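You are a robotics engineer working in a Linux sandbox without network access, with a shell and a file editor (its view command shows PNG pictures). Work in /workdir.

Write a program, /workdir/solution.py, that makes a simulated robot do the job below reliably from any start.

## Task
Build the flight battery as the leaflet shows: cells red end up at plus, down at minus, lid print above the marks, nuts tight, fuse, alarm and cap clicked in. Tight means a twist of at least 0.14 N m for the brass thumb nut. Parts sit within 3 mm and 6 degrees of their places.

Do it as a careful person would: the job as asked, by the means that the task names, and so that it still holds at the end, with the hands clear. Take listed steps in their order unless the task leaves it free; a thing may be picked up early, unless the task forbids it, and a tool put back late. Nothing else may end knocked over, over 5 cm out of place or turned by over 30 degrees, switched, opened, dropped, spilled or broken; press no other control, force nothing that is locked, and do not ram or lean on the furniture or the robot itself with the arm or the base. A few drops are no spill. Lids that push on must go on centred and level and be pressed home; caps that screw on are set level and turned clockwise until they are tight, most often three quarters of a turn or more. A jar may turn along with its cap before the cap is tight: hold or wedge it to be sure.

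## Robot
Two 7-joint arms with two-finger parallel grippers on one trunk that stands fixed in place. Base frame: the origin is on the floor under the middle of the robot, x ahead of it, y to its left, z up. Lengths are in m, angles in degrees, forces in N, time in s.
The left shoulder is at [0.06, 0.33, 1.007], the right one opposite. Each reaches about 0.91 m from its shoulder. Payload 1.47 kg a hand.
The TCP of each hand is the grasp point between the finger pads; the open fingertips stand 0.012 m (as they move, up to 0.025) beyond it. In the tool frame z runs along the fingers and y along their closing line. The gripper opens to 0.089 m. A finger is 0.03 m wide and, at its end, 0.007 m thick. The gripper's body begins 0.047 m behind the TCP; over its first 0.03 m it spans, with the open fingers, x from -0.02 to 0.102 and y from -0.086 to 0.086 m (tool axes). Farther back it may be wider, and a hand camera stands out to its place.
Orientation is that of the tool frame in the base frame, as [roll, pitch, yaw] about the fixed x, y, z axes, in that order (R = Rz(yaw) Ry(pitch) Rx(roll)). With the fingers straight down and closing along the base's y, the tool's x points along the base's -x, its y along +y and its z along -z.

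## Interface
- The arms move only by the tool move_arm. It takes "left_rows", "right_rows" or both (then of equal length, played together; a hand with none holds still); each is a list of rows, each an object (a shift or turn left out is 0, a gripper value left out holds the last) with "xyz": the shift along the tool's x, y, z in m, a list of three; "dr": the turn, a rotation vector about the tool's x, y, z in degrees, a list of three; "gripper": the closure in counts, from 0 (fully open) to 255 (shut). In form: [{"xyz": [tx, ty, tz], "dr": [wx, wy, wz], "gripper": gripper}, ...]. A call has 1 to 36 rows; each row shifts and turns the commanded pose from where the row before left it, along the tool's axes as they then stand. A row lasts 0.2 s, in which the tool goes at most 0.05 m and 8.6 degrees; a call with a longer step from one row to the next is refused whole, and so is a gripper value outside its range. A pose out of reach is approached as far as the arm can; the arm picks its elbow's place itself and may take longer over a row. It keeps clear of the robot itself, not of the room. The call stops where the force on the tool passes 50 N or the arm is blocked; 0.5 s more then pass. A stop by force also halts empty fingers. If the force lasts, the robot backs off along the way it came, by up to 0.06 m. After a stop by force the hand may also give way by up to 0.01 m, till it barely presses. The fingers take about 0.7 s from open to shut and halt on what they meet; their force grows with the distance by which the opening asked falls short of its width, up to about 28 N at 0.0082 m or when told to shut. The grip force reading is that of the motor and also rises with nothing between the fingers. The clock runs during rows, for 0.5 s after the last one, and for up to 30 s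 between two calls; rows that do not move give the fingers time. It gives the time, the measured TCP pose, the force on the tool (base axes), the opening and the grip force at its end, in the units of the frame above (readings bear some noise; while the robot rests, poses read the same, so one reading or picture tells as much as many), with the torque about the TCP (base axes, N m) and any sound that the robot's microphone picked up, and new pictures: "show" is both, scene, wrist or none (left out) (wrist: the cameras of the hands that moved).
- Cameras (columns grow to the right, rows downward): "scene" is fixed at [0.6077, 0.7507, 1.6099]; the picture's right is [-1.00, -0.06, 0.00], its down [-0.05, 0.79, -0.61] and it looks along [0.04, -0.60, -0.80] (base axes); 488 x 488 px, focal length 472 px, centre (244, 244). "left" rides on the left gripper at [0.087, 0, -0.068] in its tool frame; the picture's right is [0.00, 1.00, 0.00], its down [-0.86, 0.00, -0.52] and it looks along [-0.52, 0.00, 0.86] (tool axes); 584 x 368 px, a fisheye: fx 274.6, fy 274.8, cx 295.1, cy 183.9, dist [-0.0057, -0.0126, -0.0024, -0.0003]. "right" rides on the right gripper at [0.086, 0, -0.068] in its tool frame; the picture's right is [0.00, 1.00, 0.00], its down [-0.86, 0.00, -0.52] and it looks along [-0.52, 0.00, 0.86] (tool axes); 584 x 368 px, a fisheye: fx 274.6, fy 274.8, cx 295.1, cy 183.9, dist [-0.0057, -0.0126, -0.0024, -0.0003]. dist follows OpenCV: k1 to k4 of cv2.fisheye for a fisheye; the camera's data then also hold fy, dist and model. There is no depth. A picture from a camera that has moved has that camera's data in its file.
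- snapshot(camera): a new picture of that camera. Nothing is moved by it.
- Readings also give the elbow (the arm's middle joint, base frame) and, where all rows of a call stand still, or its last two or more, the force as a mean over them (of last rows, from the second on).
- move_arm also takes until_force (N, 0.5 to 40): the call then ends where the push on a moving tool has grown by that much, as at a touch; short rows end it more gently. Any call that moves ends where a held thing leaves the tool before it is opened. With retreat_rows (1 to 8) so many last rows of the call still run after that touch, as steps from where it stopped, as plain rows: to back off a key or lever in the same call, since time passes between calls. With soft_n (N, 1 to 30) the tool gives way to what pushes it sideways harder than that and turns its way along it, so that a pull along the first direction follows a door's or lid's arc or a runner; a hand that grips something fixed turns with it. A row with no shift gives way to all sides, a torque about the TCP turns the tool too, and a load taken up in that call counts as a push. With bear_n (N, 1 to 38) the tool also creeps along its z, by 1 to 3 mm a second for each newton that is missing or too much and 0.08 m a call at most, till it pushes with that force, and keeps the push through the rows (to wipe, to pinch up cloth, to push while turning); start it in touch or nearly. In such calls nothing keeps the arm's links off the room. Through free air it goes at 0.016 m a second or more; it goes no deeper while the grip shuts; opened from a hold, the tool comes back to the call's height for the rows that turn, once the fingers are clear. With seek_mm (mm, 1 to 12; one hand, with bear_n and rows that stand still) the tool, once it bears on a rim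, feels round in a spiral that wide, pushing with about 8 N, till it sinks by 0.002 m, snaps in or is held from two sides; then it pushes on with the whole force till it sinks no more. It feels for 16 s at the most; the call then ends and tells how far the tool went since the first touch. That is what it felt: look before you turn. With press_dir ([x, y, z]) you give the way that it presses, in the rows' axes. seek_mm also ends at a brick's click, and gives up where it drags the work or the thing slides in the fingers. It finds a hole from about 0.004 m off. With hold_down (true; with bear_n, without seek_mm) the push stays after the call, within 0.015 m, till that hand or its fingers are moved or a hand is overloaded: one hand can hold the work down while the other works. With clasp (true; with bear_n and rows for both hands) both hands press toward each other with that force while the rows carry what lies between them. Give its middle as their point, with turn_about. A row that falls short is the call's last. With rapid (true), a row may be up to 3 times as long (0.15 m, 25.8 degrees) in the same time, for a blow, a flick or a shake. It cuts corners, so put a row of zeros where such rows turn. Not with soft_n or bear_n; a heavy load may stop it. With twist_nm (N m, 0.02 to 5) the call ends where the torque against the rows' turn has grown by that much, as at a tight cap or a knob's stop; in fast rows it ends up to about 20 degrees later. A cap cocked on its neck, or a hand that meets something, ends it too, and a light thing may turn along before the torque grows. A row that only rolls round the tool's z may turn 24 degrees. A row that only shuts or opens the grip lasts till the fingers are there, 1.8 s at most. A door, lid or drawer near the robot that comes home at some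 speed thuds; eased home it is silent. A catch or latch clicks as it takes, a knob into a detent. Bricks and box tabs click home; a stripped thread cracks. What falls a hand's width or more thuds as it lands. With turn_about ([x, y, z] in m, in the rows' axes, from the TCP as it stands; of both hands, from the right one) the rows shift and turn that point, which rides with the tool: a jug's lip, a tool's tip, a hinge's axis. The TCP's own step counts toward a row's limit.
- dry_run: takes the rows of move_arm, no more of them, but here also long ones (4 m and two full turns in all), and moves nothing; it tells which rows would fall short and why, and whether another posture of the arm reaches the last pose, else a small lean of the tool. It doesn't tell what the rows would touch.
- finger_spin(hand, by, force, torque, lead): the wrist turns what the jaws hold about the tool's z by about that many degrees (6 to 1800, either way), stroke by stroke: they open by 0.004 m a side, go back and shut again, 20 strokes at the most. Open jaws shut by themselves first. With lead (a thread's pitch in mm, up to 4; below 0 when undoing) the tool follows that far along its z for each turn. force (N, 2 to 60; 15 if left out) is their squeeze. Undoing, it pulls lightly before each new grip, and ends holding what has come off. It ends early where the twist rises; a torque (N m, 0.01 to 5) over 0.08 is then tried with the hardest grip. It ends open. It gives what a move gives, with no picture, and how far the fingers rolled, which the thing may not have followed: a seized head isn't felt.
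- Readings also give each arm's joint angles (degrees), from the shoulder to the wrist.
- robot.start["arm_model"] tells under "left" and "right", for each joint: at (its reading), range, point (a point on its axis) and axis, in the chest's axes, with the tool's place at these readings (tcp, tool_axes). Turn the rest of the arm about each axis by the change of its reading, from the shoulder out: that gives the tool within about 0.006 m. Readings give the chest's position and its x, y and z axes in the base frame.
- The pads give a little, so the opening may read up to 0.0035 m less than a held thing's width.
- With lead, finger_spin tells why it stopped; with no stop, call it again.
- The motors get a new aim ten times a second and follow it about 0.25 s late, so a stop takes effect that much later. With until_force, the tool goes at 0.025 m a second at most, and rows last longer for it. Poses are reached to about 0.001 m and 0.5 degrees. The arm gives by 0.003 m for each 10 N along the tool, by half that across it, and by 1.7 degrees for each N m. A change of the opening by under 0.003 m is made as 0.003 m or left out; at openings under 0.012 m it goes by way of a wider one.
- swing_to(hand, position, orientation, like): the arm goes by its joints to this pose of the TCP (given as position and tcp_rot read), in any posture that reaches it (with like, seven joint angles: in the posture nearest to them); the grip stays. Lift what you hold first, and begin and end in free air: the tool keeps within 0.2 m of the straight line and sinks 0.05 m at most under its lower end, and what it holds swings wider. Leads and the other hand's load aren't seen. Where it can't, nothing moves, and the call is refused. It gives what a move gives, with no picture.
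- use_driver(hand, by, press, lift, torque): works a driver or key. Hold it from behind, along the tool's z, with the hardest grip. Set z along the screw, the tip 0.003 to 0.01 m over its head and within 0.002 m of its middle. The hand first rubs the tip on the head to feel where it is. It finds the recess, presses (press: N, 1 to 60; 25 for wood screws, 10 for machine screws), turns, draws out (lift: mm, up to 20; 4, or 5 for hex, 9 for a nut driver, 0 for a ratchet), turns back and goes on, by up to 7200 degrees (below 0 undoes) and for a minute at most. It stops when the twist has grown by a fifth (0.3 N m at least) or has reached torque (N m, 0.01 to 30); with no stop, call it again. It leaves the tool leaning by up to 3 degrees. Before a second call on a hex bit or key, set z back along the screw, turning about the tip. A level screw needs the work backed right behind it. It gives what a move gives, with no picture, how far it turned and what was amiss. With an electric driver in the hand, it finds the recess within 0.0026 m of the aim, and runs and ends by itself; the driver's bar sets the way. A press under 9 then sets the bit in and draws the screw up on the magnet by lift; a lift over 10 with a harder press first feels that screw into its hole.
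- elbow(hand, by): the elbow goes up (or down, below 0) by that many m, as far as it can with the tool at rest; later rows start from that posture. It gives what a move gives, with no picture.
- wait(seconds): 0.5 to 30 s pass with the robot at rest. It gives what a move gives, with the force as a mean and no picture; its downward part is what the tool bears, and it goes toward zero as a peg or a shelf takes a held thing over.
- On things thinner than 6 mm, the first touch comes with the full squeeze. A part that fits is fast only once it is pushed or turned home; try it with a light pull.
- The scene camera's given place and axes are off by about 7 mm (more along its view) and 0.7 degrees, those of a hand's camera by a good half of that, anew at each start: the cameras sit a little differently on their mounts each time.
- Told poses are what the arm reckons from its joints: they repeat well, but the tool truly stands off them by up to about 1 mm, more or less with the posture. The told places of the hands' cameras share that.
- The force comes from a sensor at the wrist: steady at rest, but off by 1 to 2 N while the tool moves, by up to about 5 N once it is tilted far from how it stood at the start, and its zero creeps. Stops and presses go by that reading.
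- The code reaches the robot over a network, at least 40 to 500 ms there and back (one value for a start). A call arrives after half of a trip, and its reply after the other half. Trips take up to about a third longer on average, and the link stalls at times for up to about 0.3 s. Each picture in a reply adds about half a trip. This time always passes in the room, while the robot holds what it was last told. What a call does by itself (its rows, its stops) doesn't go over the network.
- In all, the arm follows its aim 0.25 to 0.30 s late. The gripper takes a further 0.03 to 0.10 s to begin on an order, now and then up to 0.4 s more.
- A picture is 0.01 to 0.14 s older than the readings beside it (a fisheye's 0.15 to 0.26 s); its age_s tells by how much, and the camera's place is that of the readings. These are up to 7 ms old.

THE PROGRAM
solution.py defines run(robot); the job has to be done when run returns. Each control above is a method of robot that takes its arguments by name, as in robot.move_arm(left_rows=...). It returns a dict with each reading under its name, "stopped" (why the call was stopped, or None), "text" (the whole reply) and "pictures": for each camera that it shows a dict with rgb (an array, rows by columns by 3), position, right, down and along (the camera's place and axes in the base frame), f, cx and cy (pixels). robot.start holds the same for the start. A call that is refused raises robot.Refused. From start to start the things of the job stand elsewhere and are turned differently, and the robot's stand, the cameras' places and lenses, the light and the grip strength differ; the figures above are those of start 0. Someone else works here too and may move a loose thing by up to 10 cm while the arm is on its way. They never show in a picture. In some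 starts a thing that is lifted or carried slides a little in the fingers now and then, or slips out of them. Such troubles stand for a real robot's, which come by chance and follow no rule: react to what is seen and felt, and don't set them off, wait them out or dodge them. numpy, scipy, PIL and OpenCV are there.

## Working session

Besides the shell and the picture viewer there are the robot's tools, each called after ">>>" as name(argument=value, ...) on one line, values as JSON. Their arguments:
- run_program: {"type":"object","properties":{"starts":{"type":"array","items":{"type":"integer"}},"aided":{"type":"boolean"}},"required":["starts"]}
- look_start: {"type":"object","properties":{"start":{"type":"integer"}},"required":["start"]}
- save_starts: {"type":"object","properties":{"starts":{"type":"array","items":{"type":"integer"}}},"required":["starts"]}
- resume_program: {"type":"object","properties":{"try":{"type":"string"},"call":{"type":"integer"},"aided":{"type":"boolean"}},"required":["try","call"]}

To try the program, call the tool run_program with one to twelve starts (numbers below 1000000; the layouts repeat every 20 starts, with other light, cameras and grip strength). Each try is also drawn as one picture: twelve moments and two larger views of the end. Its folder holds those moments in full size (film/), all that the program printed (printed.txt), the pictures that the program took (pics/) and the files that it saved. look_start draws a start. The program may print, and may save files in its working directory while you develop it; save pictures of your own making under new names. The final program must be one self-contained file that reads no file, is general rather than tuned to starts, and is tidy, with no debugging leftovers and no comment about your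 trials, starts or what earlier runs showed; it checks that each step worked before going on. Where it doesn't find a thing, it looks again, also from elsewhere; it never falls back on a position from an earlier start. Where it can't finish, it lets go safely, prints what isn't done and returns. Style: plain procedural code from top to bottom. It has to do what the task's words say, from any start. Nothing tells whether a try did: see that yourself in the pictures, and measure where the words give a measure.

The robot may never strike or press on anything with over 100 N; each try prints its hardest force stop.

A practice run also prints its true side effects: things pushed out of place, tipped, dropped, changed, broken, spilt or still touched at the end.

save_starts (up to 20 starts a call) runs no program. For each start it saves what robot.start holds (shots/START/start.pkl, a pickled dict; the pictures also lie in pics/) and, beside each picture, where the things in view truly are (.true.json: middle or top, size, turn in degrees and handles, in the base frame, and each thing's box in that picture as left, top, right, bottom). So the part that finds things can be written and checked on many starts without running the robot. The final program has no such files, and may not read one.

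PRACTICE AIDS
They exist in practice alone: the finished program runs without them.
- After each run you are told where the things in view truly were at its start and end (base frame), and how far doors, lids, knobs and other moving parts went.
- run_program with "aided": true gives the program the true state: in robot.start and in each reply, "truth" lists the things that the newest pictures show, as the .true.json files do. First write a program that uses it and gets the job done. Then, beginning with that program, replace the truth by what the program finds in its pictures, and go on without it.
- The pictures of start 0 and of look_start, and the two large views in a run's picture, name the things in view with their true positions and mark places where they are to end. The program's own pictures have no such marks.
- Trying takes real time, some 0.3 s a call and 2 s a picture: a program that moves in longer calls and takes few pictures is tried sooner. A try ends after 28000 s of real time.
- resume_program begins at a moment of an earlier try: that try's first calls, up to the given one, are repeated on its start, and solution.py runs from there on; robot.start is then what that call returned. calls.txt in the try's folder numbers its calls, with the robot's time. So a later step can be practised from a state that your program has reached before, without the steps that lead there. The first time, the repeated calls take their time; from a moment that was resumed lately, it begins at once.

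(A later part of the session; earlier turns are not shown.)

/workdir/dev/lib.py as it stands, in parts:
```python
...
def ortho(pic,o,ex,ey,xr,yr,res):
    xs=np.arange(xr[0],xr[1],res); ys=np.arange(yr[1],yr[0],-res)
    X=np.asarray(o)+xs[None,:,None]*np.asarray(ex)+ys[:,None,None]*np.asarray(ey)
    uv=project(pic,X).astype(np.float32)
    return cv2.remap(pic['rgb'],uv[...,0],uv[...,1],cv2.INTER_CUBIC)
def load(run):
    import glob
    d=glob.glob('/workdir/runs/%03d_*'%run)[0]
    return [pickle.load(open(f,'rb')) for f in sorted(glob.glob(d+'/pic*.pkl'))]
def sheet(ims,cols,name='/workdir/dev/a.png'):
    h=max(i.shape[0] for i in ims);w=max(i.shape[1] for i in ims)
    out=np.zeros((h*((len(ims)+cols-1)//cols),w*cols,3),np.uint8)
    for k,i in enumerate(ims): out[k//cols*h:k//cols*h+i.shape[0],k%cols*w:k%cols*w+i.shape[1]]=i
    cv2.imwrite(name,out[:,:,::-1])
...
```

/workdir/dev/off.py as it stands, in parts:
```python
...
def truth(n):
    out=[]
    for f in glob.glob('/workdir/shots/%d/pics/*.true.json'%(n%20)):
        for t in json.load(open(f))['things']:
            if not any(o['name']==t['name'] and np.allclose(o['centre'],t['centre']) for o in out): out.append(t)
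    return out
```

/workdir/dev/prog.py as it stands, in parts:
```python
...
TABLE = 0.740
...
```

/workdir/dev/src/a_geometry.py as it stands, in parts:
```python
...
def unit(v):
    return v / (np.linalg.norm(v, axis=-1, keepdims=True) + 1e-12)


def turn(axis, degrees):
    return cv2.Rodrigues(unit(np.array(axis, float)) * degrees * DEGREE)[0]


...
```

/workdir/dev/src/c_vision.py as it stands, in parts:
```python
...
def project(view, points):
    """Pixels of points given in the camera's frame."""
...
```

```bash
cd /workdir/dev; cat src/d_motion.py; cat off.py; cat t3.py; cat lib.py
```

```text
# ---------------------------------------------------------------- the arms

def joints(hand):
    return np.array(readings[hand + "_joint angles"], float)


def shoulder(hand):
    return np.add(readings["chest position"], readings["arm_model"][hand]["point"][0])


def chain(hand, angles):
    """For rows of joint angles: the tool's poses, and a point on each joint's axis with that axis."""
    model = readings["arm_model"][hand]
    poses = np.tile(frame(readings["chest position"], np.transpose(readings["chest axes"])), (len(angles), 1, 1))
    axes, points = unit(np.array(model["axis"])), np.array(model["point"])
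    turns = twisted(np.pad((angles - model["at"])[..., None] * DEGREE * axes, ((0, 0), (0, 0), (3, 0))))
    turns[..., :3, 3] = points - np.einsum("nkij,kj->nki", turns[..., :3, :3], points)
    pivots, directions = np.zeros((2, len(angles), 7, 3))
    for k in range(7):
        pivots[:, k], directions[:, k] = poses[:, :3] @ np.r_[points[k], 1], poses[:, :3, :3] @ axes[k]
        poses = poses @ turns[:, k]
    return poses @ frame(model["tcp"], np.transpose(model["tool_axes"])), pivots, directions


def stretch(hand, poses):
    """The share of its length that the arm needs for these tool poses."""
    along = poses[..., :3, 2]
    flange = poses[..., :3, 3] - 0.247 * along - shoulder(hand)
    depth = (flange * along).sum(-1)
    return np.hypot(depth, np.linalg.norm(flange - depth[..., None] * along, axis=-1) - 0.076) / 0.649


def solve_joints(hand, poses, angles):
    """Joint angles for the poses from these first guesses, with the elbow up, and which of them succeeded."""
    limits = np.array(readings["arm_model"][hand]["range"]) + (7, -7)
    for step in range(32):
        reached, pivots, axes = chain(hand, angles)
        error = np.c_[poses[:, :3, 3] - reached[:, :3, 3],
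                      0.2 * turn_vector(poses[:, :3, :3] @ reached[:, :3, :3].swapaxes(1, 2))]
        slopes = np.concatenate([np.cross(axes, reached[:, None, :3, 3] - pivots), 0.2 * axes], 2) * DEGREE
        wish = np.zeros_like(angles)
        if step < 22:
            wish[:, 2], wish[:, 6] = -0.4 * angles[:, 2], np.clip(angles[:, 6], -155, 155) - angles[:, 6]
        rest = error - np.einsum("nk,nki->ni", wish, slopes)
        change = wish + (slopes @ np.linalg.solve(slopes.swapaxes(1, 2) @ slopes + 3e-8 * np.eye(6), rest[..., None]))[..., 0]
        largest = np.abs(change).max(1, keepdims=True)
        if largest.max() < 0.05:
            break
        angles = np.clip(angles + change * 25 / np.maximum(largest, 25), *limits.T)
    return angles, np.linalg.norm(error, axis=1) < MM


def posture(hand, pose):
    """An easy posture for a tool pose, or None."""
    if stretch(hand, pose) > 0.992:
        return None
    out = pose[:3, 3] - 0.247 * pose[:3, 2] - shoulder(hand)
    heading = np.arctan2(out[1], out[0]) / DEGREE * readings["arm_model"][hand]["axis"][0][2]
    lean = np.arcsin(pose[:3, 2] @ unit(out * (1, 1, 0))) / DEGREE
    guess = np.array([heading, 15, 0, 95, 0, 70 - lean, 0])
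    (reached,), _, (axes,) = chain(hand, guess[None])
    left = reached[:3, :3].T @ pose[:3, :3]
    roll = np.arctan2(left[1, 0] - left[0, 1], left[0, 0] + left[1, 1]) / DEGREE * np.sign(axes[6] @ reached[:3, 2])
    rolls = [roll] if abs(roll) < 120 else [roll, roll - 360 * np.sign(roll)]
    angles, solved = solve_joints(hand, np.array([pose] * len(rolls)),
                                  np.array([np.r_[guess[:6], np.clip(roll, -160, 160)] for roll in rolls]))
    return min(angles[solved], key=strain, default=None)


def strain(angles):
    """A cost for a posture that is twisted, stretched or near a joint's end."""
    return (abs(angles[2]) + max(abs(angles[4]) - 60, 0) + 2 * max(abs(angles[6]) - 140, 0)
            + max(50 - angles[3], 0) + max(angles[3] - 155, 0)) / 30


def arm_balls(hand, angles):
    """Centres and radii of balls that cover an arm from its elbow to the gripper."""
    (pose,), (pivots,), _ = chain(hand, angles[None])
    centres = np.r_[np.linspace(pivots[3], pivots[5], 6), carry(pose, np.outer((-0.19, -0.25), Z))]
    return centres, np.array([0.075, 0.065, 0.06, 0.06, 0.06, 0.07, 0.05, 0.055])


# ---------------------------------------------------------------- keeping clear

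def cloud_of(bodies):
    return np.concatenate([np.zeros((0, 3))] + [carry(body["pose"], body["shape"]["skin"]) for body in bodies])


def obstacles(hand, *left_out):
    """Points on all that a hand must keep off, the other arm included."""
    centres, radii = arm_balls(OTHER[hand], joints(OTHER[hand]))
    arm = (centres[:, None] + radii[:, None, None] * SIGHTS[::2]).reshape(-1, 3)
    held = holding[hand][:1] if hand in holding else ()
    return np.r_[cloud_of(all_but(*left_out, *held) + [hand_thing(OTHER[hand])]), arm]


def gap(shape, pose, cloud, enough=0.04):
    """The room between a body and a cloud of points, up to what is enough."""
    points = carry(inverse(pose), cloud)
    points = points[(np.abs(points - shape["middle"]) < shape["half"] + enough).all(1)]
    return min([enough] + [distance_to(block, points).min() for block in shape["blocks"]
                           if len(points) and block["colour"] != "hole"])


def arm_gap(hand, angles, cloud):
    centres, radii = arm_balls(hand, angles)
    apart = np.sqrt(((cloud[::3, None] - centres) ** 2).sum(2).min(0))
    return (np.minimum(apart, centres[:, 2] - TABLE) - radii).min()


def room_at(hand, pose, cloud):
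    """The room round a hand and what it holds at a tool pose."""
    bodies = [(hand_thing(hand)["shape"], pose)]
    if hand in holding:
        bodies.append((holding[hand][0]["shape"], pose @ holding[hand][1]))
    return min(min(gap(shape, at, cloud), height_of(shape, at)) for shape, at in bodies)


# ---------------------------------------------------------------- moving

def note(reply):
    """Takes in a reply's readings; what a hand holds goes along with it."""
    readings.update({name: value for name, value in reply.items() if name != "pictures"})
    for hand, (thing, in_hand) in holding.items():
        thing["pose"] = tool(hand) @ in_hand
    return reply


def rows_between(start, end, pace):
    twist = twist_between(start, end)
    count = int(max(np.linalg.norm(twist[:3]) / pace, np.linalg.norm(twist[3:]) / DEGREE / 7)) + 1
    step = twist / count
    return [{"xyz": (step[:3] @ twisted(step * k)[:3, :3]).tolist(), "dr": (step[3:] / DEGREE).tolist()}
            for k in range(count)]


def move(robot, hand, *poses, pace=0.03, **guard):
    """Moves the tool straight through the poses; gives why it stopped early, or None."""
    path = [tool(hand), *poses]
    rows = [row for start, end in zip(path, poses) for row in rows_between(start, end, pace)]
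    for first in range(0, len(rows), 36):
        stopped = note(robot.move_arm(**{hand + "_rows": rows[first:first + 36]}, **guard))["stopped"]
        if stopped:
            return stopped
    return None


def set_opening(robot, hand, width):
    counts = np.interp(-width / MM, (-88.8, -66.8, -44, -22.1, -12, 0), (0, 64, 128, 192, 220, 255))
    note(robot.move_arm(**{hand + "_rows": [{"gripper": round(counts)}]}))


def raised(hand, pose, height):
    """A pose that much higher, and nearer to the shoulder where the arm would be too short."""
    pose = shifted(pose, height * Z)
    inward = unit((shoulder(hand) - pose[:3, 3]) * (1, 1, 0))
    return shifted(pose, inward * min(height, 0.7 * max(stretch(hand, pose) - 0.97, 0)))


def straight_is_clear(hand, start, end, cloud, margin):
    twist = twist_between(start, end)
    count = int(np.linalg.norm(twist[:3]) / 0.02 + np.linalg.norm(twist[3:]) / DEGREE / 8) + 1
    return all(room_at(hand, start @ twisted(twist * k / count), cloud) > margin for k in range(1, count))


def swing_is_clear(hand, start, end, cloud):
    count = int(np.abs(end - start).max() / 5) + 4
    path = np.linspace(start, end, count)
    return all(room_at(hand, pose, cloud) > 0.022 and arm_gap(hand, angles, cloud) > 0.005
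               for angles, pose in zip(path, chain(hand, path)[0]))


def route(hand, goal):
    """A clear way to a pose: where to rise to, where to swing to and in which posture. None if there is none."""
    start, cloud = tool(hand), obstacles(hand)
    margin = min(room_at(hand, start, cloud), room_at(hand, goal, cloud), 0.012) - 3 * MM
    final = posture(hand, goal)
    if final is None:
        return None
    if (np.abs(final - joints(hand)).max() < 25 and np.linalg.norm(twist_between(start, goal)[3:]) < 25 * DEGREE
            and straight_is_clear(hand, start, goal, cloud, margin)):
        return start, None, None
    for rise, drop in sorted(product((0, 0.04, 0.09, 0.15, 0.22), repeat=2), key=lambda pair: sum(pair) + max(pair)):
        ends = np.array([raised(hand, start, rise), raised(hand, goal, drop)])
        if min(room_at(hand, end, cloud) for end in ends) < 0.025:
            continue
        angles, solved = solve_joints(hand, ends, np.array([joints(hand), final]))
        if (solved.all() and swing_is_clear(hand, angles[0] if rise else joints(hand), angles[1], cloud)
                and straight_is_clear(hand, start, ends[0], cloud, margin)
                and straight_is_clear(hand, ends[1], goal, cloud, margin)):
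            return ends[0], ends[1], angles[1]
    return None


def apart(one, other):
    return np.linalg.norm(one[:3, 3] - other[:3, 3])


def travel(robot, hand, goal, make_way=True):
    """Brings the tool to a pose through free air; the other arm steps aside if it has to."""
    way = route(hand, goal)
    if way is None:
        other = OTHER[hand]
        return (make_way and other not in holding and not is_parked(other) and park(robot, other)
                and travel(robot, hand, goal, False))
    rise, top, angles = way
    if apart(rise, tool(hand)) > MM and move(robot, hand, rise):
        return False
    if top is not None:
        euler = Rotation.from_matrix(top[:3, :3]).as_euler("xyz", degrees=True)
        try:
            reply = robot.swing_to(hand=hand, position=top[:3, 3].tolist(), orientation=euler.tolist(),
                                   like=angles.tolist())
        except robot.Refused:
            return False
        if note(reply)["stopped"]:
            return False
    if (top is None or apart(top, goal) > MM) and move(robot, hand, goal):
        return False
    return apart(tool(hand), goal) < 4 * MM


def pointing(heading, lean, roll=0):
    """The fingers down and leaning toward a heading; with no roll the camera is on that side."""
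    return turn(Z, heading) @ turn(Y, -lean) @ np.diag([1.0, -1, -1]) @ turn(Z, roll)


def parking(hand):
    return frame((0.42, 0.5 * np.sign(shoulder(hand)[1]), 1.0), pointing(0, 15))


def is_parked(hand):
    return apart(tool(hand), parking(hand)) < 0.02


def park(robot, hand):
    return is_parked(hand) or travel(robot, hand, parking(hand), False)


# ---------------------------------------------------------------- looking

CAMERA = frame((0.0865, 0, -0.068), np.transpose([(0, 1, 0), (-0.8556, 0, -0.5177), (-0.5177, 0, 0.8556)]))


def pictures(robot, *hands):
    """Fresh pictures from the hands' cameras, taken at rest."""
    note(robot.wait(seconds=0.5))
    return [view_from(hand, robot.snapshot(camera=hand)["pictures"][hand]) for hand in hands]


def aimed(rotation, spot, distance, above=0):
    """The tool pose whose camera sees the spot at a distance, so many degrees above the picture's middle."""
    return frame(spot - rotation @ carry(CAMERA, turn(X, above) @ Z * distance), rotation)


def viewpoints(hand, spot, distance, wish, marks=None, others=()):
    """Tool poses with room, best first, from which the camera sees the marks. The wish gives the cost of
    each direction from the spot to the camera."""
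    out = spot - shoulder(hand)
    ahead = np.arctan2(out[1], out[0]) / DEGREE
    rotations = [pointing(ahead, 0, roll) for roll in range(-150, 151, 30)]
    rotations += [pointing(ahead + side, lean, roll) for side in range(-90, 91, 18)
                  for lean in (20, 35, 50, 65, 78) for roll in ((0, -45, 45, -90, 90) if lean < 40 else (0,))]
    poses = np.array([aimed(rotation, spot, distance * scale, 5) for rotation in rotations for scale in (1, 1.25, 1.6)])
    eyes = (poses @ CAMERA)[:, :3, 3]
    turning = np.linalg.norm(turn_vector(poses[:, :3, :3] @ tool(hand)[:3, :3].T), axis=1)
    costs = wish(unit(eyes - spot)) + 3 * np.linalg.norm(eyes - spot, axis=1) / distance + 0.3 * turning
    cloud, marks = obstacles(hand), spot[None] if marks is None else marks
    for k in np.argsort(costs):
        if (stretch(hand, poses[k]) < 0.98 and room_at(hand, poses[k], cloud) > 0.025
                and blocked(eyes[k], marks, others).mean() < 0.5):
            angles = posture(hand, poses[k])
            if angles is not None and strain(angles) < 2 and arm_gap(hand, angles, cloud) > 0.02:
                yield poses[k]


def take_viewpoint(robot, hand, poses):
    return any(travel(robot, hand, pose, False) for _, pose in zip(range(5), poses))


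# offline helpers
import os; os.environ['OMP_NUM_THREADS']=os.environ['OPENBLAS_NUM_THREADS']='1'
import pickle,glob,json,time,sys,lib
import prog as P
from prog import *
cv2.setNumThreads(1)
np.set_printoptions(precision=2,suppress=True,linewidth=170)
def mk(p):
    h=p['cam']; readings[h+'_position']=p['tcp'][0]; readings[h+'_tcp_rot']=Rotation.from_matrix(p['tcp'][1]).as_euler('xyz',degrees=True); readings[h+'_gripper_width']=p['width']
    o=OTHER[h]; readings[o+'_position']=[0,0,0]; readings[o+'_tcp_rot']=[0,0,0]; readings[o+'_gripper_width']=0.08
    return view_from(h,p)
def survey_views(n):
    d=glob.glob('/workdir/runs/00[78]_start%d'%(100+n))[0]
    pics=[pickle.load(open(f,'rb')) for f in sorted(glob.glob(d+'/pic*.pkl'))]
    mounts.clear()
    for h in HANDS: assert calibrate(h,[mk(p) for p in pics if p['tag']=='finger' and p['cam']==h])
    return [mk(p) for p in pics if p['tag']=='survey']
def draw(view,ths,s=1,box=None,gam=1.2):
    im=(255*(view['rgb']/255.)**(1/gam)).astype(np.uint8); lo=np.zeros(2)
    if box is not None:
        c,r=box; lo=np.round(pixels_of(view,c)).astype(int)-r; im=cv2.warpAffine(im,np.float32([[1,0,-lo[0]],[0,1,-lo[1]]]),(2*r,2*r))
    im=cv2.resize(im,None,fx=s,fy=s,interpolation=cv2.INTER_CUBIC)
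    for t in ths:
        pts,_=visible_edges(t,view['camera'][:3,3],[x for x in ths if x is not t]+view['hands'])
        if not len(pts): continue
        uv=((pixels_of(view,pts)-lo+0.5)*s-0.5).round().astype(int); ok=(uv>=0).all(1)&(uv[:,0]<im.shape[1])&(uv[:,1]<im.shape[0])
        im[uv[ok,1],uv[ok,0]]=(0,255,255)
    return im
def desc(t):
    R=t['pose'][:3,:3]
    return '%s %s up%s yaw%.1f'%(t['kind'],np.round(middle_of(t)*1000,1),np.round(R[2],2),np.degrees(np.arctan2(R[1,0],R[0,0])))
KIND={'pack base':'base','blue cell':'cell','cell grid':'grid','copper link':'link','side panel':'panel','pack lid':'lid','brass thumb nut':'nut'}
def truth(n):
    out=[]
    for f in glob.glob('/workdir/shots/%d/pics/*.true.json'%(n%20)):
        for t in json.load(open(f))['things']:
            if not any(o['name']==t['name'] and np.allclose(o['centre'],t['centre']) for o in out): out.append(t)
    return out
from off import *
errs=[]
for n in eval(sys.argv[1]):
    V=survey_views(n); things.clear(); t0=time.time(); expect(V,[]); T=truth(n); out=[]
    for kind,cnt in [('tray',1),('rack',1),('base',1),('lid',1),('panel',2),('cell',6),('grid',1),('fuse',1),('cap',1),('link',3),('nut',2),('alarm',1)]:
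        side={'tray':-1,'rack':1}.get(kind)
        for i in range(cnt):
            t=search(kind,V,*((np.array([0.7,0.35*side]),0.33) if side else (None,None)),tries=2)
            if t is None: out.append(kind+' NONE'); continue
            things.append(t); f=t['fit']
            for v in V: paint(v,t)
            c=[x for x in T if KIND[x['name']]==kind]
            bad=f<0.5 or t['match']<0.35 or (side and not -130<np.degrees(np.arctan2(t['pose'][1,0],t['pose'][0,0]))<-50)
            if c:
                x=min(c,key=lambda x:np.linalg.norm(x['centre']-middle_of(t))); e=(middle_of(t)-x['centre'])*1000
                tilt=angle_between(t['pose'][:3,2],Z); tilt=min(tilt,180-tilt) if kind=='panel' else tilt
                if np.linalg.norm(e)>5 or abs(tilt-x['tilt'])>12: out.append('%s ERR%s tilt%d/%d m%.2f f%.2f'%(kind,e.round(),tilt,x['tilt'],t['match'],f)); continue
                errs.append((n,middle_of(t)[1]>0,*e))
            if bad: out.append('%s m%.2f f%.2f'%(kind,t['match'],f))
    print(n,'%.0fs'%(time.time()-t0),'; '.join(out))
E=np.array(errs)
for s in(0,1): print(np.array([E[(E[:,0]==n)&(E[:,1]==s),2:].mean(0) for n in eval(sys.argv[1])]).T)
lib.sheet([draw(V[k],things,1.5) for k in (0,3,4,7)],2)
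import numpy as np, os, pickle, time, cv2
from scipy.spatial.transform import Rotation as Rot
S={}
G={}
def init(robot):
    G['robot']=robot; S.update(robot.start)
    G['model']=robot.start.get('arm_model') or pickle.load(open('/workdir/shots/0/start.pkl','rb'))['arm_model']
    G['pics']=[]
def upd(r):
    S.update(r); return r
def rv(v): return Rot.from_rotvec(v).as_matrix()
def Rz(a): return Rot.from_euler('z',a,degrees=True).as_matrix()
def Ry(a): return Rot.from_euler('y',a,degrees=True).as_matrix()
def Rx(a): return Rot.from_euler('x',a,degrees=True).as_matrix()
def pose(h):
    return np.array(S[h+'_position']), Rot.from_euler('xyz',S[h+'_tcp_rot'],degrees=True).as_matrix()
def down(yaw,tilt=0):
    return Rz(yaw)@np.diag([-1,1,-1.])@Ry(-tilt)
def fk(h,q):
    m=G['model'][h]; R=np.eye(3); t=np.zeros(3); P=[];A=[]
    for i in range(7):
        a=np.array(m['axis'][i]); a=a/np.linalg.norm(a); p=np.array(m['point'][i])
        P.append(R@p+t+[0,0,1.007]);A.append(R@a)
        Ri=rv(a*np.radians(q[i]-m['at'][i]))
        t=t+R@(p-Ri@p); R=R@Ri
    return R@np.array(m['tcp'])+t+[0,0,1.007], R@np.array(m['tool_axes']).T, np.array(P), np.array(A)
def ik(h,p,R,q0,it=60):
    q=np.array(q0,float); rg=np.array(G['model'][h]['range'])
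    for k in range(it):
        p1,R1,P,A=fk(h,q)
        e=np.r_[p-p1,0.2*Rot.from_matrix(R@R1.T).as_rotvec()]
        if np.linalg.norm(e)<1e-4: break
        J=np.vstack([np.cross(A,p1-P).T,0.2*A.T])
        dq=np.degrees(J.T@np.linalg.solve(J@J.T+1e-4*np.eye(6),e))
        dq*=min(1,20/np.abs(dq).max())
        q=np.clip(q+dq,rg[:,0]+3,rg[:,1]-3)
    return q,np.linalg.norm(e)
def rows_to(p0,R0,p,R,v=0.045,w=8):
    r=Rot.from_matrix(R0.T@R).as_rotvec()
    n=int(max(1,np.ceil(np.linalg.norm(p-p0)/v),np.ceil(np.degrees(np.linalg.norm(r))/w)))
    rows=[];Rc=R0
    for i in range(n):
        rows.append({'xyz':(Rc.T@(p-p0)/n).tolist(),'dr':np.degrees(r/n).tolist()})
        Rc=Rc@rv(r/n)
    return rows
def goto(h,p,R=None,v=0.045,grip=None,**kw):
    p0,R0=pose(h); p=np.array(p,float)
    if R is None: R=R0
    rows=rows_to(p0,R0,p,R,v)
    if grip is not None: rows[0]['gripper']=grip
    for i in range(0,len(rows),36):
        r=upd(G['robot'].move_arm(**{h+'_rows':rows[i:i+36]},**kw))
        if r['stopped']: break
    extra=[l for l in r['text'].split('\n') if not l.startswith(('left_','right_','chest','time')) and 'joints allow' not in l]
    print(h,np.round(p,4),S[h+'_position'],S[h+'_tcp_rot'],'F',S[h+'_contact_force'],'w',S[h+'_gripper_width'],r['stopped'],S['time'],extra)
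    return r
def swing(h,p,R,like=None):
    kw={} if like is None else {'like':list(map(float,like))}
    try:
        r=upd(G['robot'].swing_to(hand=h,position=list(map(float,p)),orientation=Rot.from_matrix(R).as_euler('xyz',degrees=True).tolist(),**kw))
    except G['robot'].Refused as e:
        print('refused',np.round(p,3),e); return None
    print('swing',h,np.round(p,4),S[h+'_position'],S[h+'_tcp_rot'],r['stopped'],S['time'],S[h+'_joint angles'])
    return r
def snap(c,tag=''):
    r=G['robot'].snapshot(camera=c); pic=dict(r['pictures'][c]); pic['tag']=tag; pic['cam']=c
    if c!='scene': pic['tcp']=pose(c); pic['width']=S[c+'_gripper_width']; pic['q']=S[c+'_joint angles']
    pic['truth']=r.get('truth')
    G['pics'].append(pic); pickle.dump(pic,open('pic%03d.pkl'%(len(G['pics'])-1),'wb'))
    return pic
def look(h,target,dist,yaw,tilt):
    R=down(yaw,tilt); along=R@np.array([-0.5177,0,0.8556])
    p=np.array(target)-dist*along-R@np.array([0.0865,0,-0.0675])
    return p,R
def project(pic,X):
    X=np.asarray(X,float)-pic['position']
    x,y,z=X@pic['right'],X@pic['down'],X@pic['along']
    if pic.get('model')!='fisheye': return np.stack([pic['cx']+pic['f']*x/z,pic['cy']+pic['f']*y/z],-1)
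    r=np.hypot(x,y)+1e-12; th=np.arctan2(r,z); k=pic['dist']; t2=th*th
    d=th*(1+t2*(k[0]+t2*(k[1]+t2*(k[2]+t2*k[3]))))/r
    return np.stack([pic['cx']+pic['f']*x*d,pic['cy']+pic['fy']*y*d],-1)
def ray(pic,uv):
    uv=np.asarray(uv,float); x=(uv[...,0]-pic['cx'])/pic['f']; y=(uv[...,1]-pic['cy'])/pic.get('fy',pic['f'])
    if pic.get('model')=='fisheye':
        d=np.hypot(x,y)+1e-12; th=d.copy(); k=pic['dist']
        for _ in range(8):
            t2=th*th; th=d/(1+t2*(k[0]+t2*(k[1]+t2*(k[2]+t2*k[3]))))
        x,y,z=x/d*np.sin(th),y/d*np.sin(th),np.cos(th)
    else: z=np.ones_like(x)
    v=x[...,None]*pic['right']+y[...,None]*pic['down']+z[...,None]*pic['along']
    return v/np.linalg.norm(v,axis=-1,keepdims=True)
def ortho(pic,o,ex,ey,xr,yr,res):
    xs=np.arange(xr[0],xr[1],res); ys=np.arange(yr[1],yr[0],-res)
    X=np.asarray(o)+xs[None,:,None]*np.asarray(ex)+ys[:,None,None]*np.asarray(ey)
    uv=project(pic,X).astype(np.float32)
    return cv2.remap(pic['rgb'],uv[...,0],uv[...,1],cv2.INTER_CUBIC)
def load(run):
    import glob
    d=glob.glob('/workdir/runs/%03d_*'%run)[0]
    return [pickle.load(open(f,'rb')) for f in sorted(glob.glob(d+'/pic*.pkl'))]
def sheet(ims,cols,name='/workdir/dev/a.png'):
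    h=max(i.shape[0] for i in ims);w=max(i.shape[1] for i in ims)
    out=np.zeros((h*((len(ims)+cols-1)//cols),w*cols,3),np.uint8)
    for k,i in enumerate(ims): out[k//cols*h:k//cols*h+i.shape[0],k%cols*w:k%cols*w+i.shape[1]]=i
    cv2.imwrite(name,out[:,:,::-1])
def gridded(pic,o,ex,ey,xr,yr,res,step=0.01,gain=1.0):
    im=ortho(pic,o,ex,ey,xr,yr,res); im=np.clip(255*(im/255.)**(1/gain),0,255).astype(np.uint8).copy()
    for x in np.arange(np.ceil(xr[0]/step-1e-6),xr[1]/step)*step:
        u=int(round((x-xr[0])/res)); im[::4,u:u+1]=(0,255,255); cv2.putText(im,'%d'%round(x*1000),(u-8,10),0,0.33,(255,0,0),1)
    for y in np.arange(np.ceil(yr[0]/step-1e-6),yr[1]/step)*step:
        v=int(round((yr[1]-y)/res)); im[v:v+1,::4]=(0,255,255); cv2.putText(im,'%d'%round(y*1000),(0,v+3),0,0.33,(255,0,0),1)
    return im
```

View /workdir/start0/pics/000_scene.png

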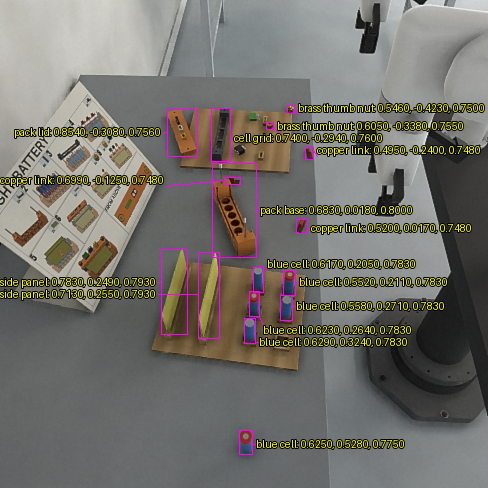

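```bash
cd /workdir; ls runs runs/006*; cat runs/007_start100/printed.txt | head -40; cat runs/007_start100/calls.txt | head -40; cat solution.py; cat shots/0/pics/*scene*.true.json | head -80
```

```text
runs:
002_start1
003_start0
004_start0
005_start0
005_start20
005_start40
006_start20
007_start100
007_start101
007_start102
007_start103
007_start104
007_start105
007_start106
007_start107
007_start108
007_start109
008_start110
008_start111
008_start112
008_start113
008_start114
008_start115
008_start116
008_start117
008_start118
008_start119

runs/006_start20:
calls.txt
film
film.png
log.txt
pic000.pkl
pic001.pkl
pic002.pkl
pic003.pkl
pic004.pkl
pic005.pkl
pic006.pkl
pic007.pkl
pic008.pkl
pic009.pkl
pic010.pkl
pic011.pkl
pic012.pkl
pic013.pkl
pic014.pkl
pic015.pkl
pic016.pkl
pic017.pkl
pic018.pkl
pic019.pkl
pic020.pkl
pic021.pkl
pic022.pkl
pic023.pkl
pic024.pkl
pic025.pkl
pic026.pkl
pic027.pkl
pic028.pkl
pic029.pkl
pic030.pkl
pic031.pkl
pic032.pkl
pic033.pkl
pic034.pkl
pic035.pkl
pic036.pkl
pic037.pkl
pic038.pkl
pic039.pkl
pic040.pkl
pic041.pkl
pic042.pkl
pic043.pkl
pic044.pkl
pic045.pkl
pic046.pkl
pic047.pkl
pic048.pkl
pic049.pkl
pic050.pkl
pic051.pkl
pic052.pkl
pic053.pkl
pics
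printed.txt
solution.py
1 4.0 s swing_to
2 7.3 s swing_to
3 8.9 s swing_to
4 9.9 s wait
5 10.0 s snapshot
6 11.8 s swing_to
7 12.8 s wait
8 12.9 s snapshot
9 14.1 s swing_to
10 15.1 s wait
11 15.2 s snapshot
12 16.9 s swing_to
13 18.0 s wait
14 18.0 s snapshot
15 20.4 s swing_to
16 21.2 s move_arm
17 22.2 s wait
18 22.3 s snapshot
19 23.5 s move_arm
20 24.6 s wait
21 24.6 s snapshot
22 25.8 s move_arm
23 26.9 s wait
24 26.9 s snapshot
25 28.4 s move_arm
26 29.7 s swing_to
27 31.3 s swing_to
28 32.3 s wait
29 32.4 s snapshot
30 34.2 s swing_to
31 35.2 s wait
32 35.2 s snapshot
33 36.5 s swing_to
34 37.5 s wait
35 37.6 s snapshot
36 39.3 s swing_to
37 40.4 s wait
38 40.4 s snapshot
39 42.8 s swing_to
40 43.6 s move_arm
import sys; sys.path.insert(0,'/workdir/dev')
from kin import *
import io,contextlib
def grip(h,c): upd(G['robot'].move_arm(**{h+'_rows':[{'gripper':c}]})); print('grip',S[h+'_gripper_width'],S[h+'_grip_force'])
def run(robot):
    init(robot)
    b=[t for t in robot.start['truth'] if 'base' in t['name']][0] if isinstance(robot.start['truth'],list) else None
    print(b)
{"time_s": 0.0, "things": [{"name": "pack base", "centre": [0.683, 0.018, 0.8], "size": [0.198, 0.042, 0.12], "yaw": -68.0, "tilt": 0, "foot_top_z": [0.74, 0.86], "box": [212, 163, 256, 257]}, {"name": "blue cell", "centre": [0.625, 0.528, 0.775], "size": [0.021, 0.021, 0.07], "yaw": 42.0, "tilt": 0, "foot_top_z": [0.74, 0.81], "box": [239, 430, 252, 454]}, {"name": "blue cell", "centre": [0.558, 0.271, 0.783], "size": [0.021, 0.021, 0.07], "yaw": -96.0, "tilt": 180, "foot_top_z": [0.748, 0.818], "box": [280, 295, 292, 320]}, {"name": "blue cell", "centre": [0.623, 0.264, 0.783], "size": [0.021, 0.021, 0.07], "yaw": -96.0, "tilt": 0, "foot_top_z": [0.748, 0.818], "box": [249, 291, 259, 316]},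 {"name": "blue cell", "centre": [0.629, 0.324, 0.783], "size": [0.021, 0.021, 0.07], "yaw": -96.0, "tilt": 180, "foot_top_z": [0.748, 0.818], "box": [244, 318, 255, 343]}, {"name": "blue cell", "centre": [0.552, 0.211, 0.783], "size": [0.021, 0.021, 0.07], "yaw": -96.0, "tilt": 0, "foot_top_z": [0.748, 0.818], "box": [283, 270, 295, 295]}, {"name": "blue cell", "centre": [0.617, 0.205, 0.783], "size": [0.021, 0.021, 0.07], "yaw": -96.0, "tilt": 180, "foot_top_z": [0.748, 0.818], "box": [253, 267, 263, 292]}, {"name": "side panel", "centre": [0.713, 0.255, 0.793], "size": [0.158, 0.003, 0.089], "yaw": -96.0, "tilt": 1, "foot_top_z": [0.748, 0.837], "box": [198, 252, 219, 338]}, {"name": "side panel", "centre": [0.783, 0.249, 0.793], "size": [0.158, 0.003, 0.089], "yaw": -96.0, "tilt": 1, "foot_top_z": [0.748, 0.837], "box": [161, 249, 187, 334]}, {"name": "cell grid", "centre": [0.74, -0.294, 0.76], "size": [0.198, 0.028, 0.025], "yaw": -92.0, "tilt": 0, "foot_top_z": [0.748, 0.773], "box": [211, 108, 230, 161]}, {"name": "copper link", "centre": [0.699, -0.125, 0.748], "size": [0.042, 0.014, 0.016], "yaw": -2.0, "tilt": 0, "foot_top_z": [0.74, 0.756], "box": [224, 177, 240, 184]}, {"name": "copper link", "centre": [0.52, 0.017, 0.748], "size": [0.042, 0.014, 0.016], "yaw": 70.0, "tilt": 0, "foot_top_z": [0.74, 0.756], "box": [296, 219, 307, 233]}, {"name": "copper link", "centre": [0.495, -0.24, 0.748], "size": [0.042, 0.014, 0.016], "yaw": 99.0, "tilt": 0, "foot_top_z": [0.74, 0.756], "box": [305, 147, 313, 159]}, {"name": "pack lid", "centre": [0.854, -0.308, 0.756], "size": [0.198, 0.042, 0.02], "yaw": 111.0, "tilt": 6, "foot_top_z": [0.74, 0.772], "box": [167, 109, 197, 156]}, {"name": "brass thumb nut", "centre": [0.605, -0.338, 0.755], "size": [0.02, 0.02, 0.015],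 "yaw": -132.0, "tilt": 0, "foot_top_z": [0.748, 0.763], "box": [266, 122, 273, 129]}, {"name": "brass thumb nut", "centre": [0.546, -0.423, 0.75], "size": [0.02, 0.02, 0.015], "yaw": -2.0, "tilt": 90, "foot_top_z": [0.737, 0.762], "box": [287, 105, 294, 113]}]}
```

```bash
cd /workdir/dev; df -h /workdir | tail -1; cat > t7.py <<'E'
from off import *
for n in range(20):
    b=[t for t in truth(n) if 'base' in t['name']][0]; print(n,b['centre'][:2],b['yaw'],end=' | ')
pics=lib.load(6)
print([(i,p['tag']) for i,p in enumerate(pics)])
b=[t for t in truth(0) if 'base' in t['name']][0]
R=turn(Z,b['yaw']); c=np.array([*b['centre'][:2],TABLE])
ims=[]
for i,p in enumerate(pics):
    if p['cam']=='scene': continue
    d=np.array(p['position'])-c-0.01*Z; s=np.sign(d@R[:,1])
    uv=lib.project(p,c)
    if np.linalg.norm(d)<0.3 and abs(unit(d)@R[:,1])>0.45 and 20<uv[0]<560 and 20<uv[1]<350:
        im=lib.ortho(p,c+s*0.021*R[:,1],-s*R[:,0],Z,(-0.105,0.105),(-0.003,0.03),0.0003).copy()
        cv2.putText(im,'%d s%d'%(i,s),(0,12),0,0.4,(0,255,255)); ims.append(im)
print(len(ims)); lib.sheet(ims[:8],1)
E
python t7.py
```

```text
/dev/vda        252G  2.0G   80G   3% /
0 [0.683, 0.018] -68.0 | 1 [0.649, 0.008] 58.0 | 2 [0.633, 0.082] -27.0 | 3 [0.706, -0.051] 3.0 | 4 [0.691, 0.022] -176.0 | 5 [0.673, 0.017] -33.0 | 6 [0.645, 0.05] 69.0 | 7 [0.623, 0.088] 177.0 | 8 [0.652, 0.135] -92.0 | 9 [0.689, 0.041] -136.0 | 10 [0.681, -0.031] -176.0 | 11 [0.684, -0.04] 12.0 | 12 [0.715, 0.141] -4.0 | 13 [0.696, 0.075] 108.0 | 14 [0.587, 0.012] -89.0 | 15 [0.653, -0.015] 170.0 | 16 [0.653, -0.07] -75.0 | 17 [0.656, -0.021] -89.0 | 18 [0.7, 0.149] -19.0 | 19 [0.679, -0.069] 149.0 | [(0, 'finger'), (1, 'finger'), (2, 'finger'), (3, 'finger'), (4, 'base'), (5, 'base'), (6, 'base'), (7, 'base'), (8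, 'base'), (9, 'base'), (10, 'base'), (11, 'base'), (12, 'base'), (13, 'base'), (14, 'cells'), (15, 'cells'), (16, 'cells'), (17, 'cells'), (18, 'cells'), (19, 'panel'), (20, 'panel'), (21, 'panel'), (22, 'finger'), (23, 'finger'), (24, 'finger'), (25, 'finger'), (26, 'base'), (27, 'base'), (28, 'base'), (29, 'cap'), (30, 'cap'), (31, 'cap'), (32, 'cap'), (33, 'cap'), (34, 'fuse'), (35, 'fuse'), (36, 'fuse'), (37, 'fuse'), (38, 'fuse'), (39, 'fuse'), (40, 'grid'), (41, 'grid'), (42, 'grid'), (43, 'lid'), (44, 'lid'), (45, 'lid'), (46, 'lid'), (47, 'lid'), (48, 'link'), (49, 'link'), (50, 'link'), (51, 'nut'), (52, 'nut'), (53, 'nut')]
5
```

View /workdir/dev/a.png

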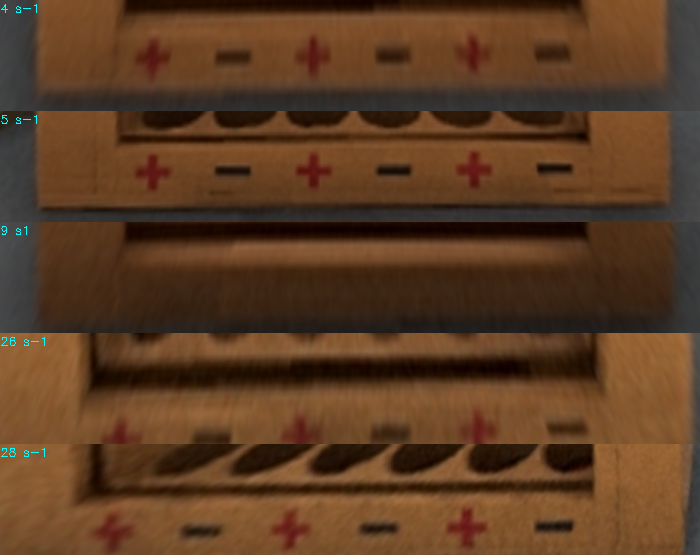

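```bash
cd /workdir; cat runs/008_start110/solution.py; cat dev/kin.py | head -60; cat dev/build.sh; cat runs/008_start110/log.txt | head -30; python - <<'E'
import pickle
s=pickle.load(open('/workdir/shots/0/start.pkl','rb'))
print({k:v for k,v in s.items() if k not in('pictures','text','arm_model')})
print(s['arm_model']['left'])
E
```

```text
import sys; sys.path.insert(0,'/workdir/dev')
from kin import *
import io,contextlib
def grip(h,c): upd(G['robot'].move_arm(**{h+'_rows':[{'gripper':c}]}))
def run(robot):
    init(robot)
    f=open('log.txt','w')
    with contextlib.redirect_stdout(f):
        for h,s in(('right',-1),('left',1)): travel(h,[0.40,s*0.45,1.03],down(180,-20))
        for h,s in(('right',-1),('left',1)):
            for k,(x,y,a) in enumerate([(0.60,0.42,180),(0.82,0.38,180),(0.79,0.12,180-s*15),(0.58,0.12,180-s*15)]):
                travel(h,*look(h,[x,s*y,0.74],0.29,a,-31)); upd(robot.wait(seconds=0.5)); snap(h,'survey')
            travel(h,*look(h,[0.55,s*0.55,0.74],0.35,180,-31))
            for c in (0,128,220): grip(h,c); upd(robot.wait(seconds=0.5)); snap(h,'finger')
            grip(h,0)
            travel(h,[0.40,s*0.45,1.03],down(180,-20))
        h='right'
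        travel(h,[0.58,-0.05,0.95],down(90))
        for row in [{},{},{'xyz':[0.0005,0,0]},{'xyz':[0.0005,0,0]},{'xyz':[0.0005,0,0]},{'xyz':[-0.0005,0,0]},{'xyz':[-0.001,0,0]},{'xyz':[0,0.0005,0]},{'xyz':[0,-0.0005,0]},{'xyz':[0,0,0.0005]},{'xyz':[0,0,0.01]},{'xyz':[0,0,0.01]},{'xyz':[0,0,-0.02]},{'dr':[0.3,0,0]},{'dr':[-0.3,0,0]},{'dr':[0,0,0.3]},{}]:
            upd(robot.move_arm(right_rows=[row])); print('step',row,S['right_position'],S['right_tcp_rot'],S['right_contact_force'],S['time'])
    f.close()
from lib import *
def turn(axis,angle):
    x,y,z=axis; c,s=np.cos(angle),np.sin(angle); t=1-c
    return np.array([[c+x*x*t,x*y*t-z*s,x*z*t+y*s],[x*y*t+z*s,c+y*y*t,y*z*t-x*s],[x*z*t-y*s,y*z*t+x*s,c+z*z*t]])
def ik2(h,p,R):
    m=G['model'][h]; sh=np.array(m['point'][0])+[0,0,1.007]
    w=p-0.247*R[:,2]-sh; az=np.degrees(np.arctan2(w[1],w[0]))*m['axis'][0][2]
    rg=np.array(m['range'])+[6,-6]; best=None
    q0=np.array([az,15,0,85,0,70,0.]); R0=fk(h,q0)[1]; D=R0.T@R
    j7=-np.degrees(np.arctan2(D[1,0]-D[0,1],D[0,0]+D[1,1]))
    for s in ([j7] if abs(j7)<130 else [j7,j7-360*np.sign(j7)]):
        q=q0.copy(); q[6]=np.clip(s,-160,160)
        for k in range(40):
            p1,R1,P,A=fk(h,q)
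            e=np.r_[p-p1,0.2*Rot.from_matrix(R@R1.T).as_rotvec()]
            J=np.vstack([np.cross(A,p1-P).T,0.2*A.T])
            Ji=J.T@np.linalg.inv(J@J.T+1e-4*np.eye(6))
            pull=np.zeros(7); pull[2]=-0.5*q[2]; pull[6]=2*(np.clip(q[6],-150,150)-q[6])
            dq=np.degrees(Ji@e)+(pull-Ji@(J@pull))*(k<25)
            if np.abs(dq).max()<0.05: break
            q=np.clip(q+dq*min(1,25/np.abs(dq).max()),rg[:,0],rg[:,1])
        c=abs(q[2])+abs(q[6])*0.3
        if np.linalg.norm(e)<1e-3 and (best is None or c<best[0]): best=(c,q)
    return None if best is None else best[1]
def travel(h,p,R):
    q=ik2(h,np.array(p,float),R)
    if q is None: print('no ik',np.round(p,3)); return None
    r=swing(h,p,R,q)
    if r: print('    want',np.round(q))
    return r
#!/bin/sh
cd /workdir/dev && cat src/[a-z]_*.py > prog.py
swing right [ 0.4  -0.45  1.03] [0.4002, -0.4504, 1.0301] [-179.9, -20.1, 0.2] None 3.0 [-23.4, -38.1, -0.3, 145.9, 9.7, 54.1, -28.3]
    want [-23. -38.  -0. 146.   9.  54. -28.]
swing left [0.4  0.45 1.03] [0.4002, 0.4503, 1.0298] [-179.9, -20.0, -0.2] None 7.2 [-23.5, -38.1, -0.1, 145.9, 9.5, 54.1, -28.1]
    want [-24. -38.   0. 146.  10.  54. -28.]
swing right [ 0.5615 -0.42    0.9276] [0.5615, -0.4202, 0.9272] [-179.8, -30.8, -0.1] None 8.9 [-12.8, -3.9, 3.3, 140.9, 22.6, 13.6, -30.0]
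    want [ -9.  -4.  -0. 141.  22.  13. -29.]
swing right [ 0.7815 -0.38    0.9276] [0.7817, -0.3801, 0.927] [-179.7, -31.0, -0.1] None 12.1 [-4.5, 32.9, 0.3, 90.6, 5.3, 25.7, -8.4]
    want [-4. 33.  0. 91.  5. 26. -8.]
swing right [ 0.7528 -0.13    0.9276] [0.7533, -0.1309, 0.927] [-180.0, -31.2, 15.0] None 15.5 [15.1, 32.4, 1.1, 91.7, -2.6, 24.8, 2.9]
    want [16. 32. -0. 91. -1. 25.  2.]
swing right [ 0.5428 -0.13    0.9276] [0.5428, -0.1303, 0.9276] [180.0, -31.0, 14.8] None 19.4 [24.8, -1.8, -3.0, 138.9, -17.1, 12.6, 22.6]
    want [ 22.  -2.   0. 139. -16.  12.  22.]
swing right [ 0.5117 -0.55    0.9876] [0.5116, -0.5506, 0.9875] [180.0, -31.0, 0.0] None 23.1 [-26.3, -10.2, -3.1, 134.7, 28.3, 31.1, -50.9]
    want [-29. -10.  -0. 135.  29.  31. -51.]
swing right [ 0.4  -0.45  1.03] [0.4001, -0.45, 1.0305] [-180.0, -20.3, 0.2] None 33.7 [-23.7, -38.3, 0.0, 146.0, 10.0, 54.0, -28.5]
    want [-23. -38.  -0. 146.   9.  54. -28.]
swing left [0.5615 0.42   0.9276] [0.5616, 0.4198, 0.9273] [179.7, -30.8, 0.1] None 35.4 [-12.7, -3.9, 3.3, 140.8, 22.8, 13.7, -30.2]
    want [ -9.  -4.  -0. 141.  22.  13. -29.]
swing left [0.7815 0.38   0.9276] [0.7814, 0.3795, 0.9278] [180.0, -31.1, -0.2] None 38.7 [-4.5, 32.8, 0.4, 90.8, 4.9, 25.6, -8.3]
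    want [-4. 33.  0. 91.  5. 26. -8.]
swing left [0.7528 0.13   0.9276] [0.7534, 0.1314, 0.9274] [-179.9, -30.8, -14.9] None 42.1 [15.1, 32.5, 1.1, 91.2, -2.8, 25.5, 3.2]
    want [16. 32. -0. 91. -1. 25.  2.]
swing left [0.5428 0.13   0.9276] [0.5433, 0.1302, 0.9273] [-179.9, -31.1, -15.0] None 46.0 [24.6, -1.7, -2.9, 138.9, -17.3, 12.3, 22.6]
    want [ 22.  -2.  -0. 139. -16.  13.  22.]
swing left [0.5117 0.55   0.9876] [0.5118, 0.55, 0.988] [179.8, -30.8, 0.2] None 49.6 [-30.4, -10.1, 0.8, 134.3, 29.2, 31.8, -51.2]
    want [-30. -10.   0. 135.  29.  31. -51.]
swing left [0.4  0.45 1.03] [0.4003, 0.4501, 1.0303] [-179.7, -20.2, 0.1] None 59.8 [-23.6, -38.4, 0.2, 146.1, 9.6, 53.8, -27.7]
    want [-24. -38.   0. 146.  10.  54. -28.]
no ik [ 0.58 -0.05  0.95]
step {} [0.4001, -0.4501, 1.0301] [-179.9, -20.1, 0.2] [0.1, -0.1, 0.3] 60.7
{'stopped': None, 'time': 0.0, 'left_position': [0.4182, 0.198, 1.0593], 'left_tcp_rot': [-180.0, 0.0, 179.9], 'left_contact_force': [0.0, 0.0, 0.0], 'left_wrist_torque': [0.0, 0.0, 0.0], 'left_gripper_width': 0.0888, 'left_grip_force': 0.1, 'left_joint angles': [38.3, -19.8, -15.1, 120.8, -5.2, 78.3, -155.0], 'left_elbow': [0.0279, 0.3729, 1.3], 'right_position': [0.4093, -0.2155, 1.0927], 'right_tcp_rot': [179.9, 0.0, -179.9], 'right_contact_force': [0.0, 0.0, 0.0], 'right_wrist_torque': [0.0, 0.0, 0.0], 'right_gripper_width': 0.0888, 'right_grip_force': 0.1, 'right_joint angles': [79.1, -33.7, -44.1, 116.3, -22.6, 89.3, -139.7], 'right_elbow': [0.0709, -0.4661, 1.272], 'chest position': [-0.0001, -0.0, 1.007], 'chest axes': [[1.0, -0.0004, 0.0], [0.0004, 1.0, 0.0], [0.0, 0.0, 1.0]]}
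{'at': [38.25, -19.75, -15.12, 120.84, -5.16, 78.34, -155.02], 'range': [[-175.0, 175.0], [-116.0, 118.0], [-175.0, 175.0], [-3.0, 181.0], [-175.0, 175.0], [-95.0, 178.0], [-175.0, 175.0]], 'point': [[0.06, 0.33, 0.0], [0.06, 0.33, 0.0], [-0.0178, 0.3913, 0.2758], [0.0282, 0.3725, 0.2929], [0.3492, 0.2303, 0.2992], [0.3492, 0.2303, 0.2992], [0.418, 0.1982, 0.2022]], 'axis': [[0.0, 0.0, -1.0], [0.6192, 0.7853, 0.0], [0.2654, -0.2092, -0.9412], [0.4049, 0.9101, -0.0882], [-0.8873, 0.4144, 0.2023], [0.4231, 0.9061, -0.0001], [0.0003, 0.0, 1.0]], 'slides': [False, False, False, False, False, False, False], 'tcp': [0.418, 0.1982, 0.0524], 'tool_axes': [[-1.0, 0.0009, 0.0003], [0.0009, 1.0, 0.0], [-0.0003, 0.0, -1.0]]}
```

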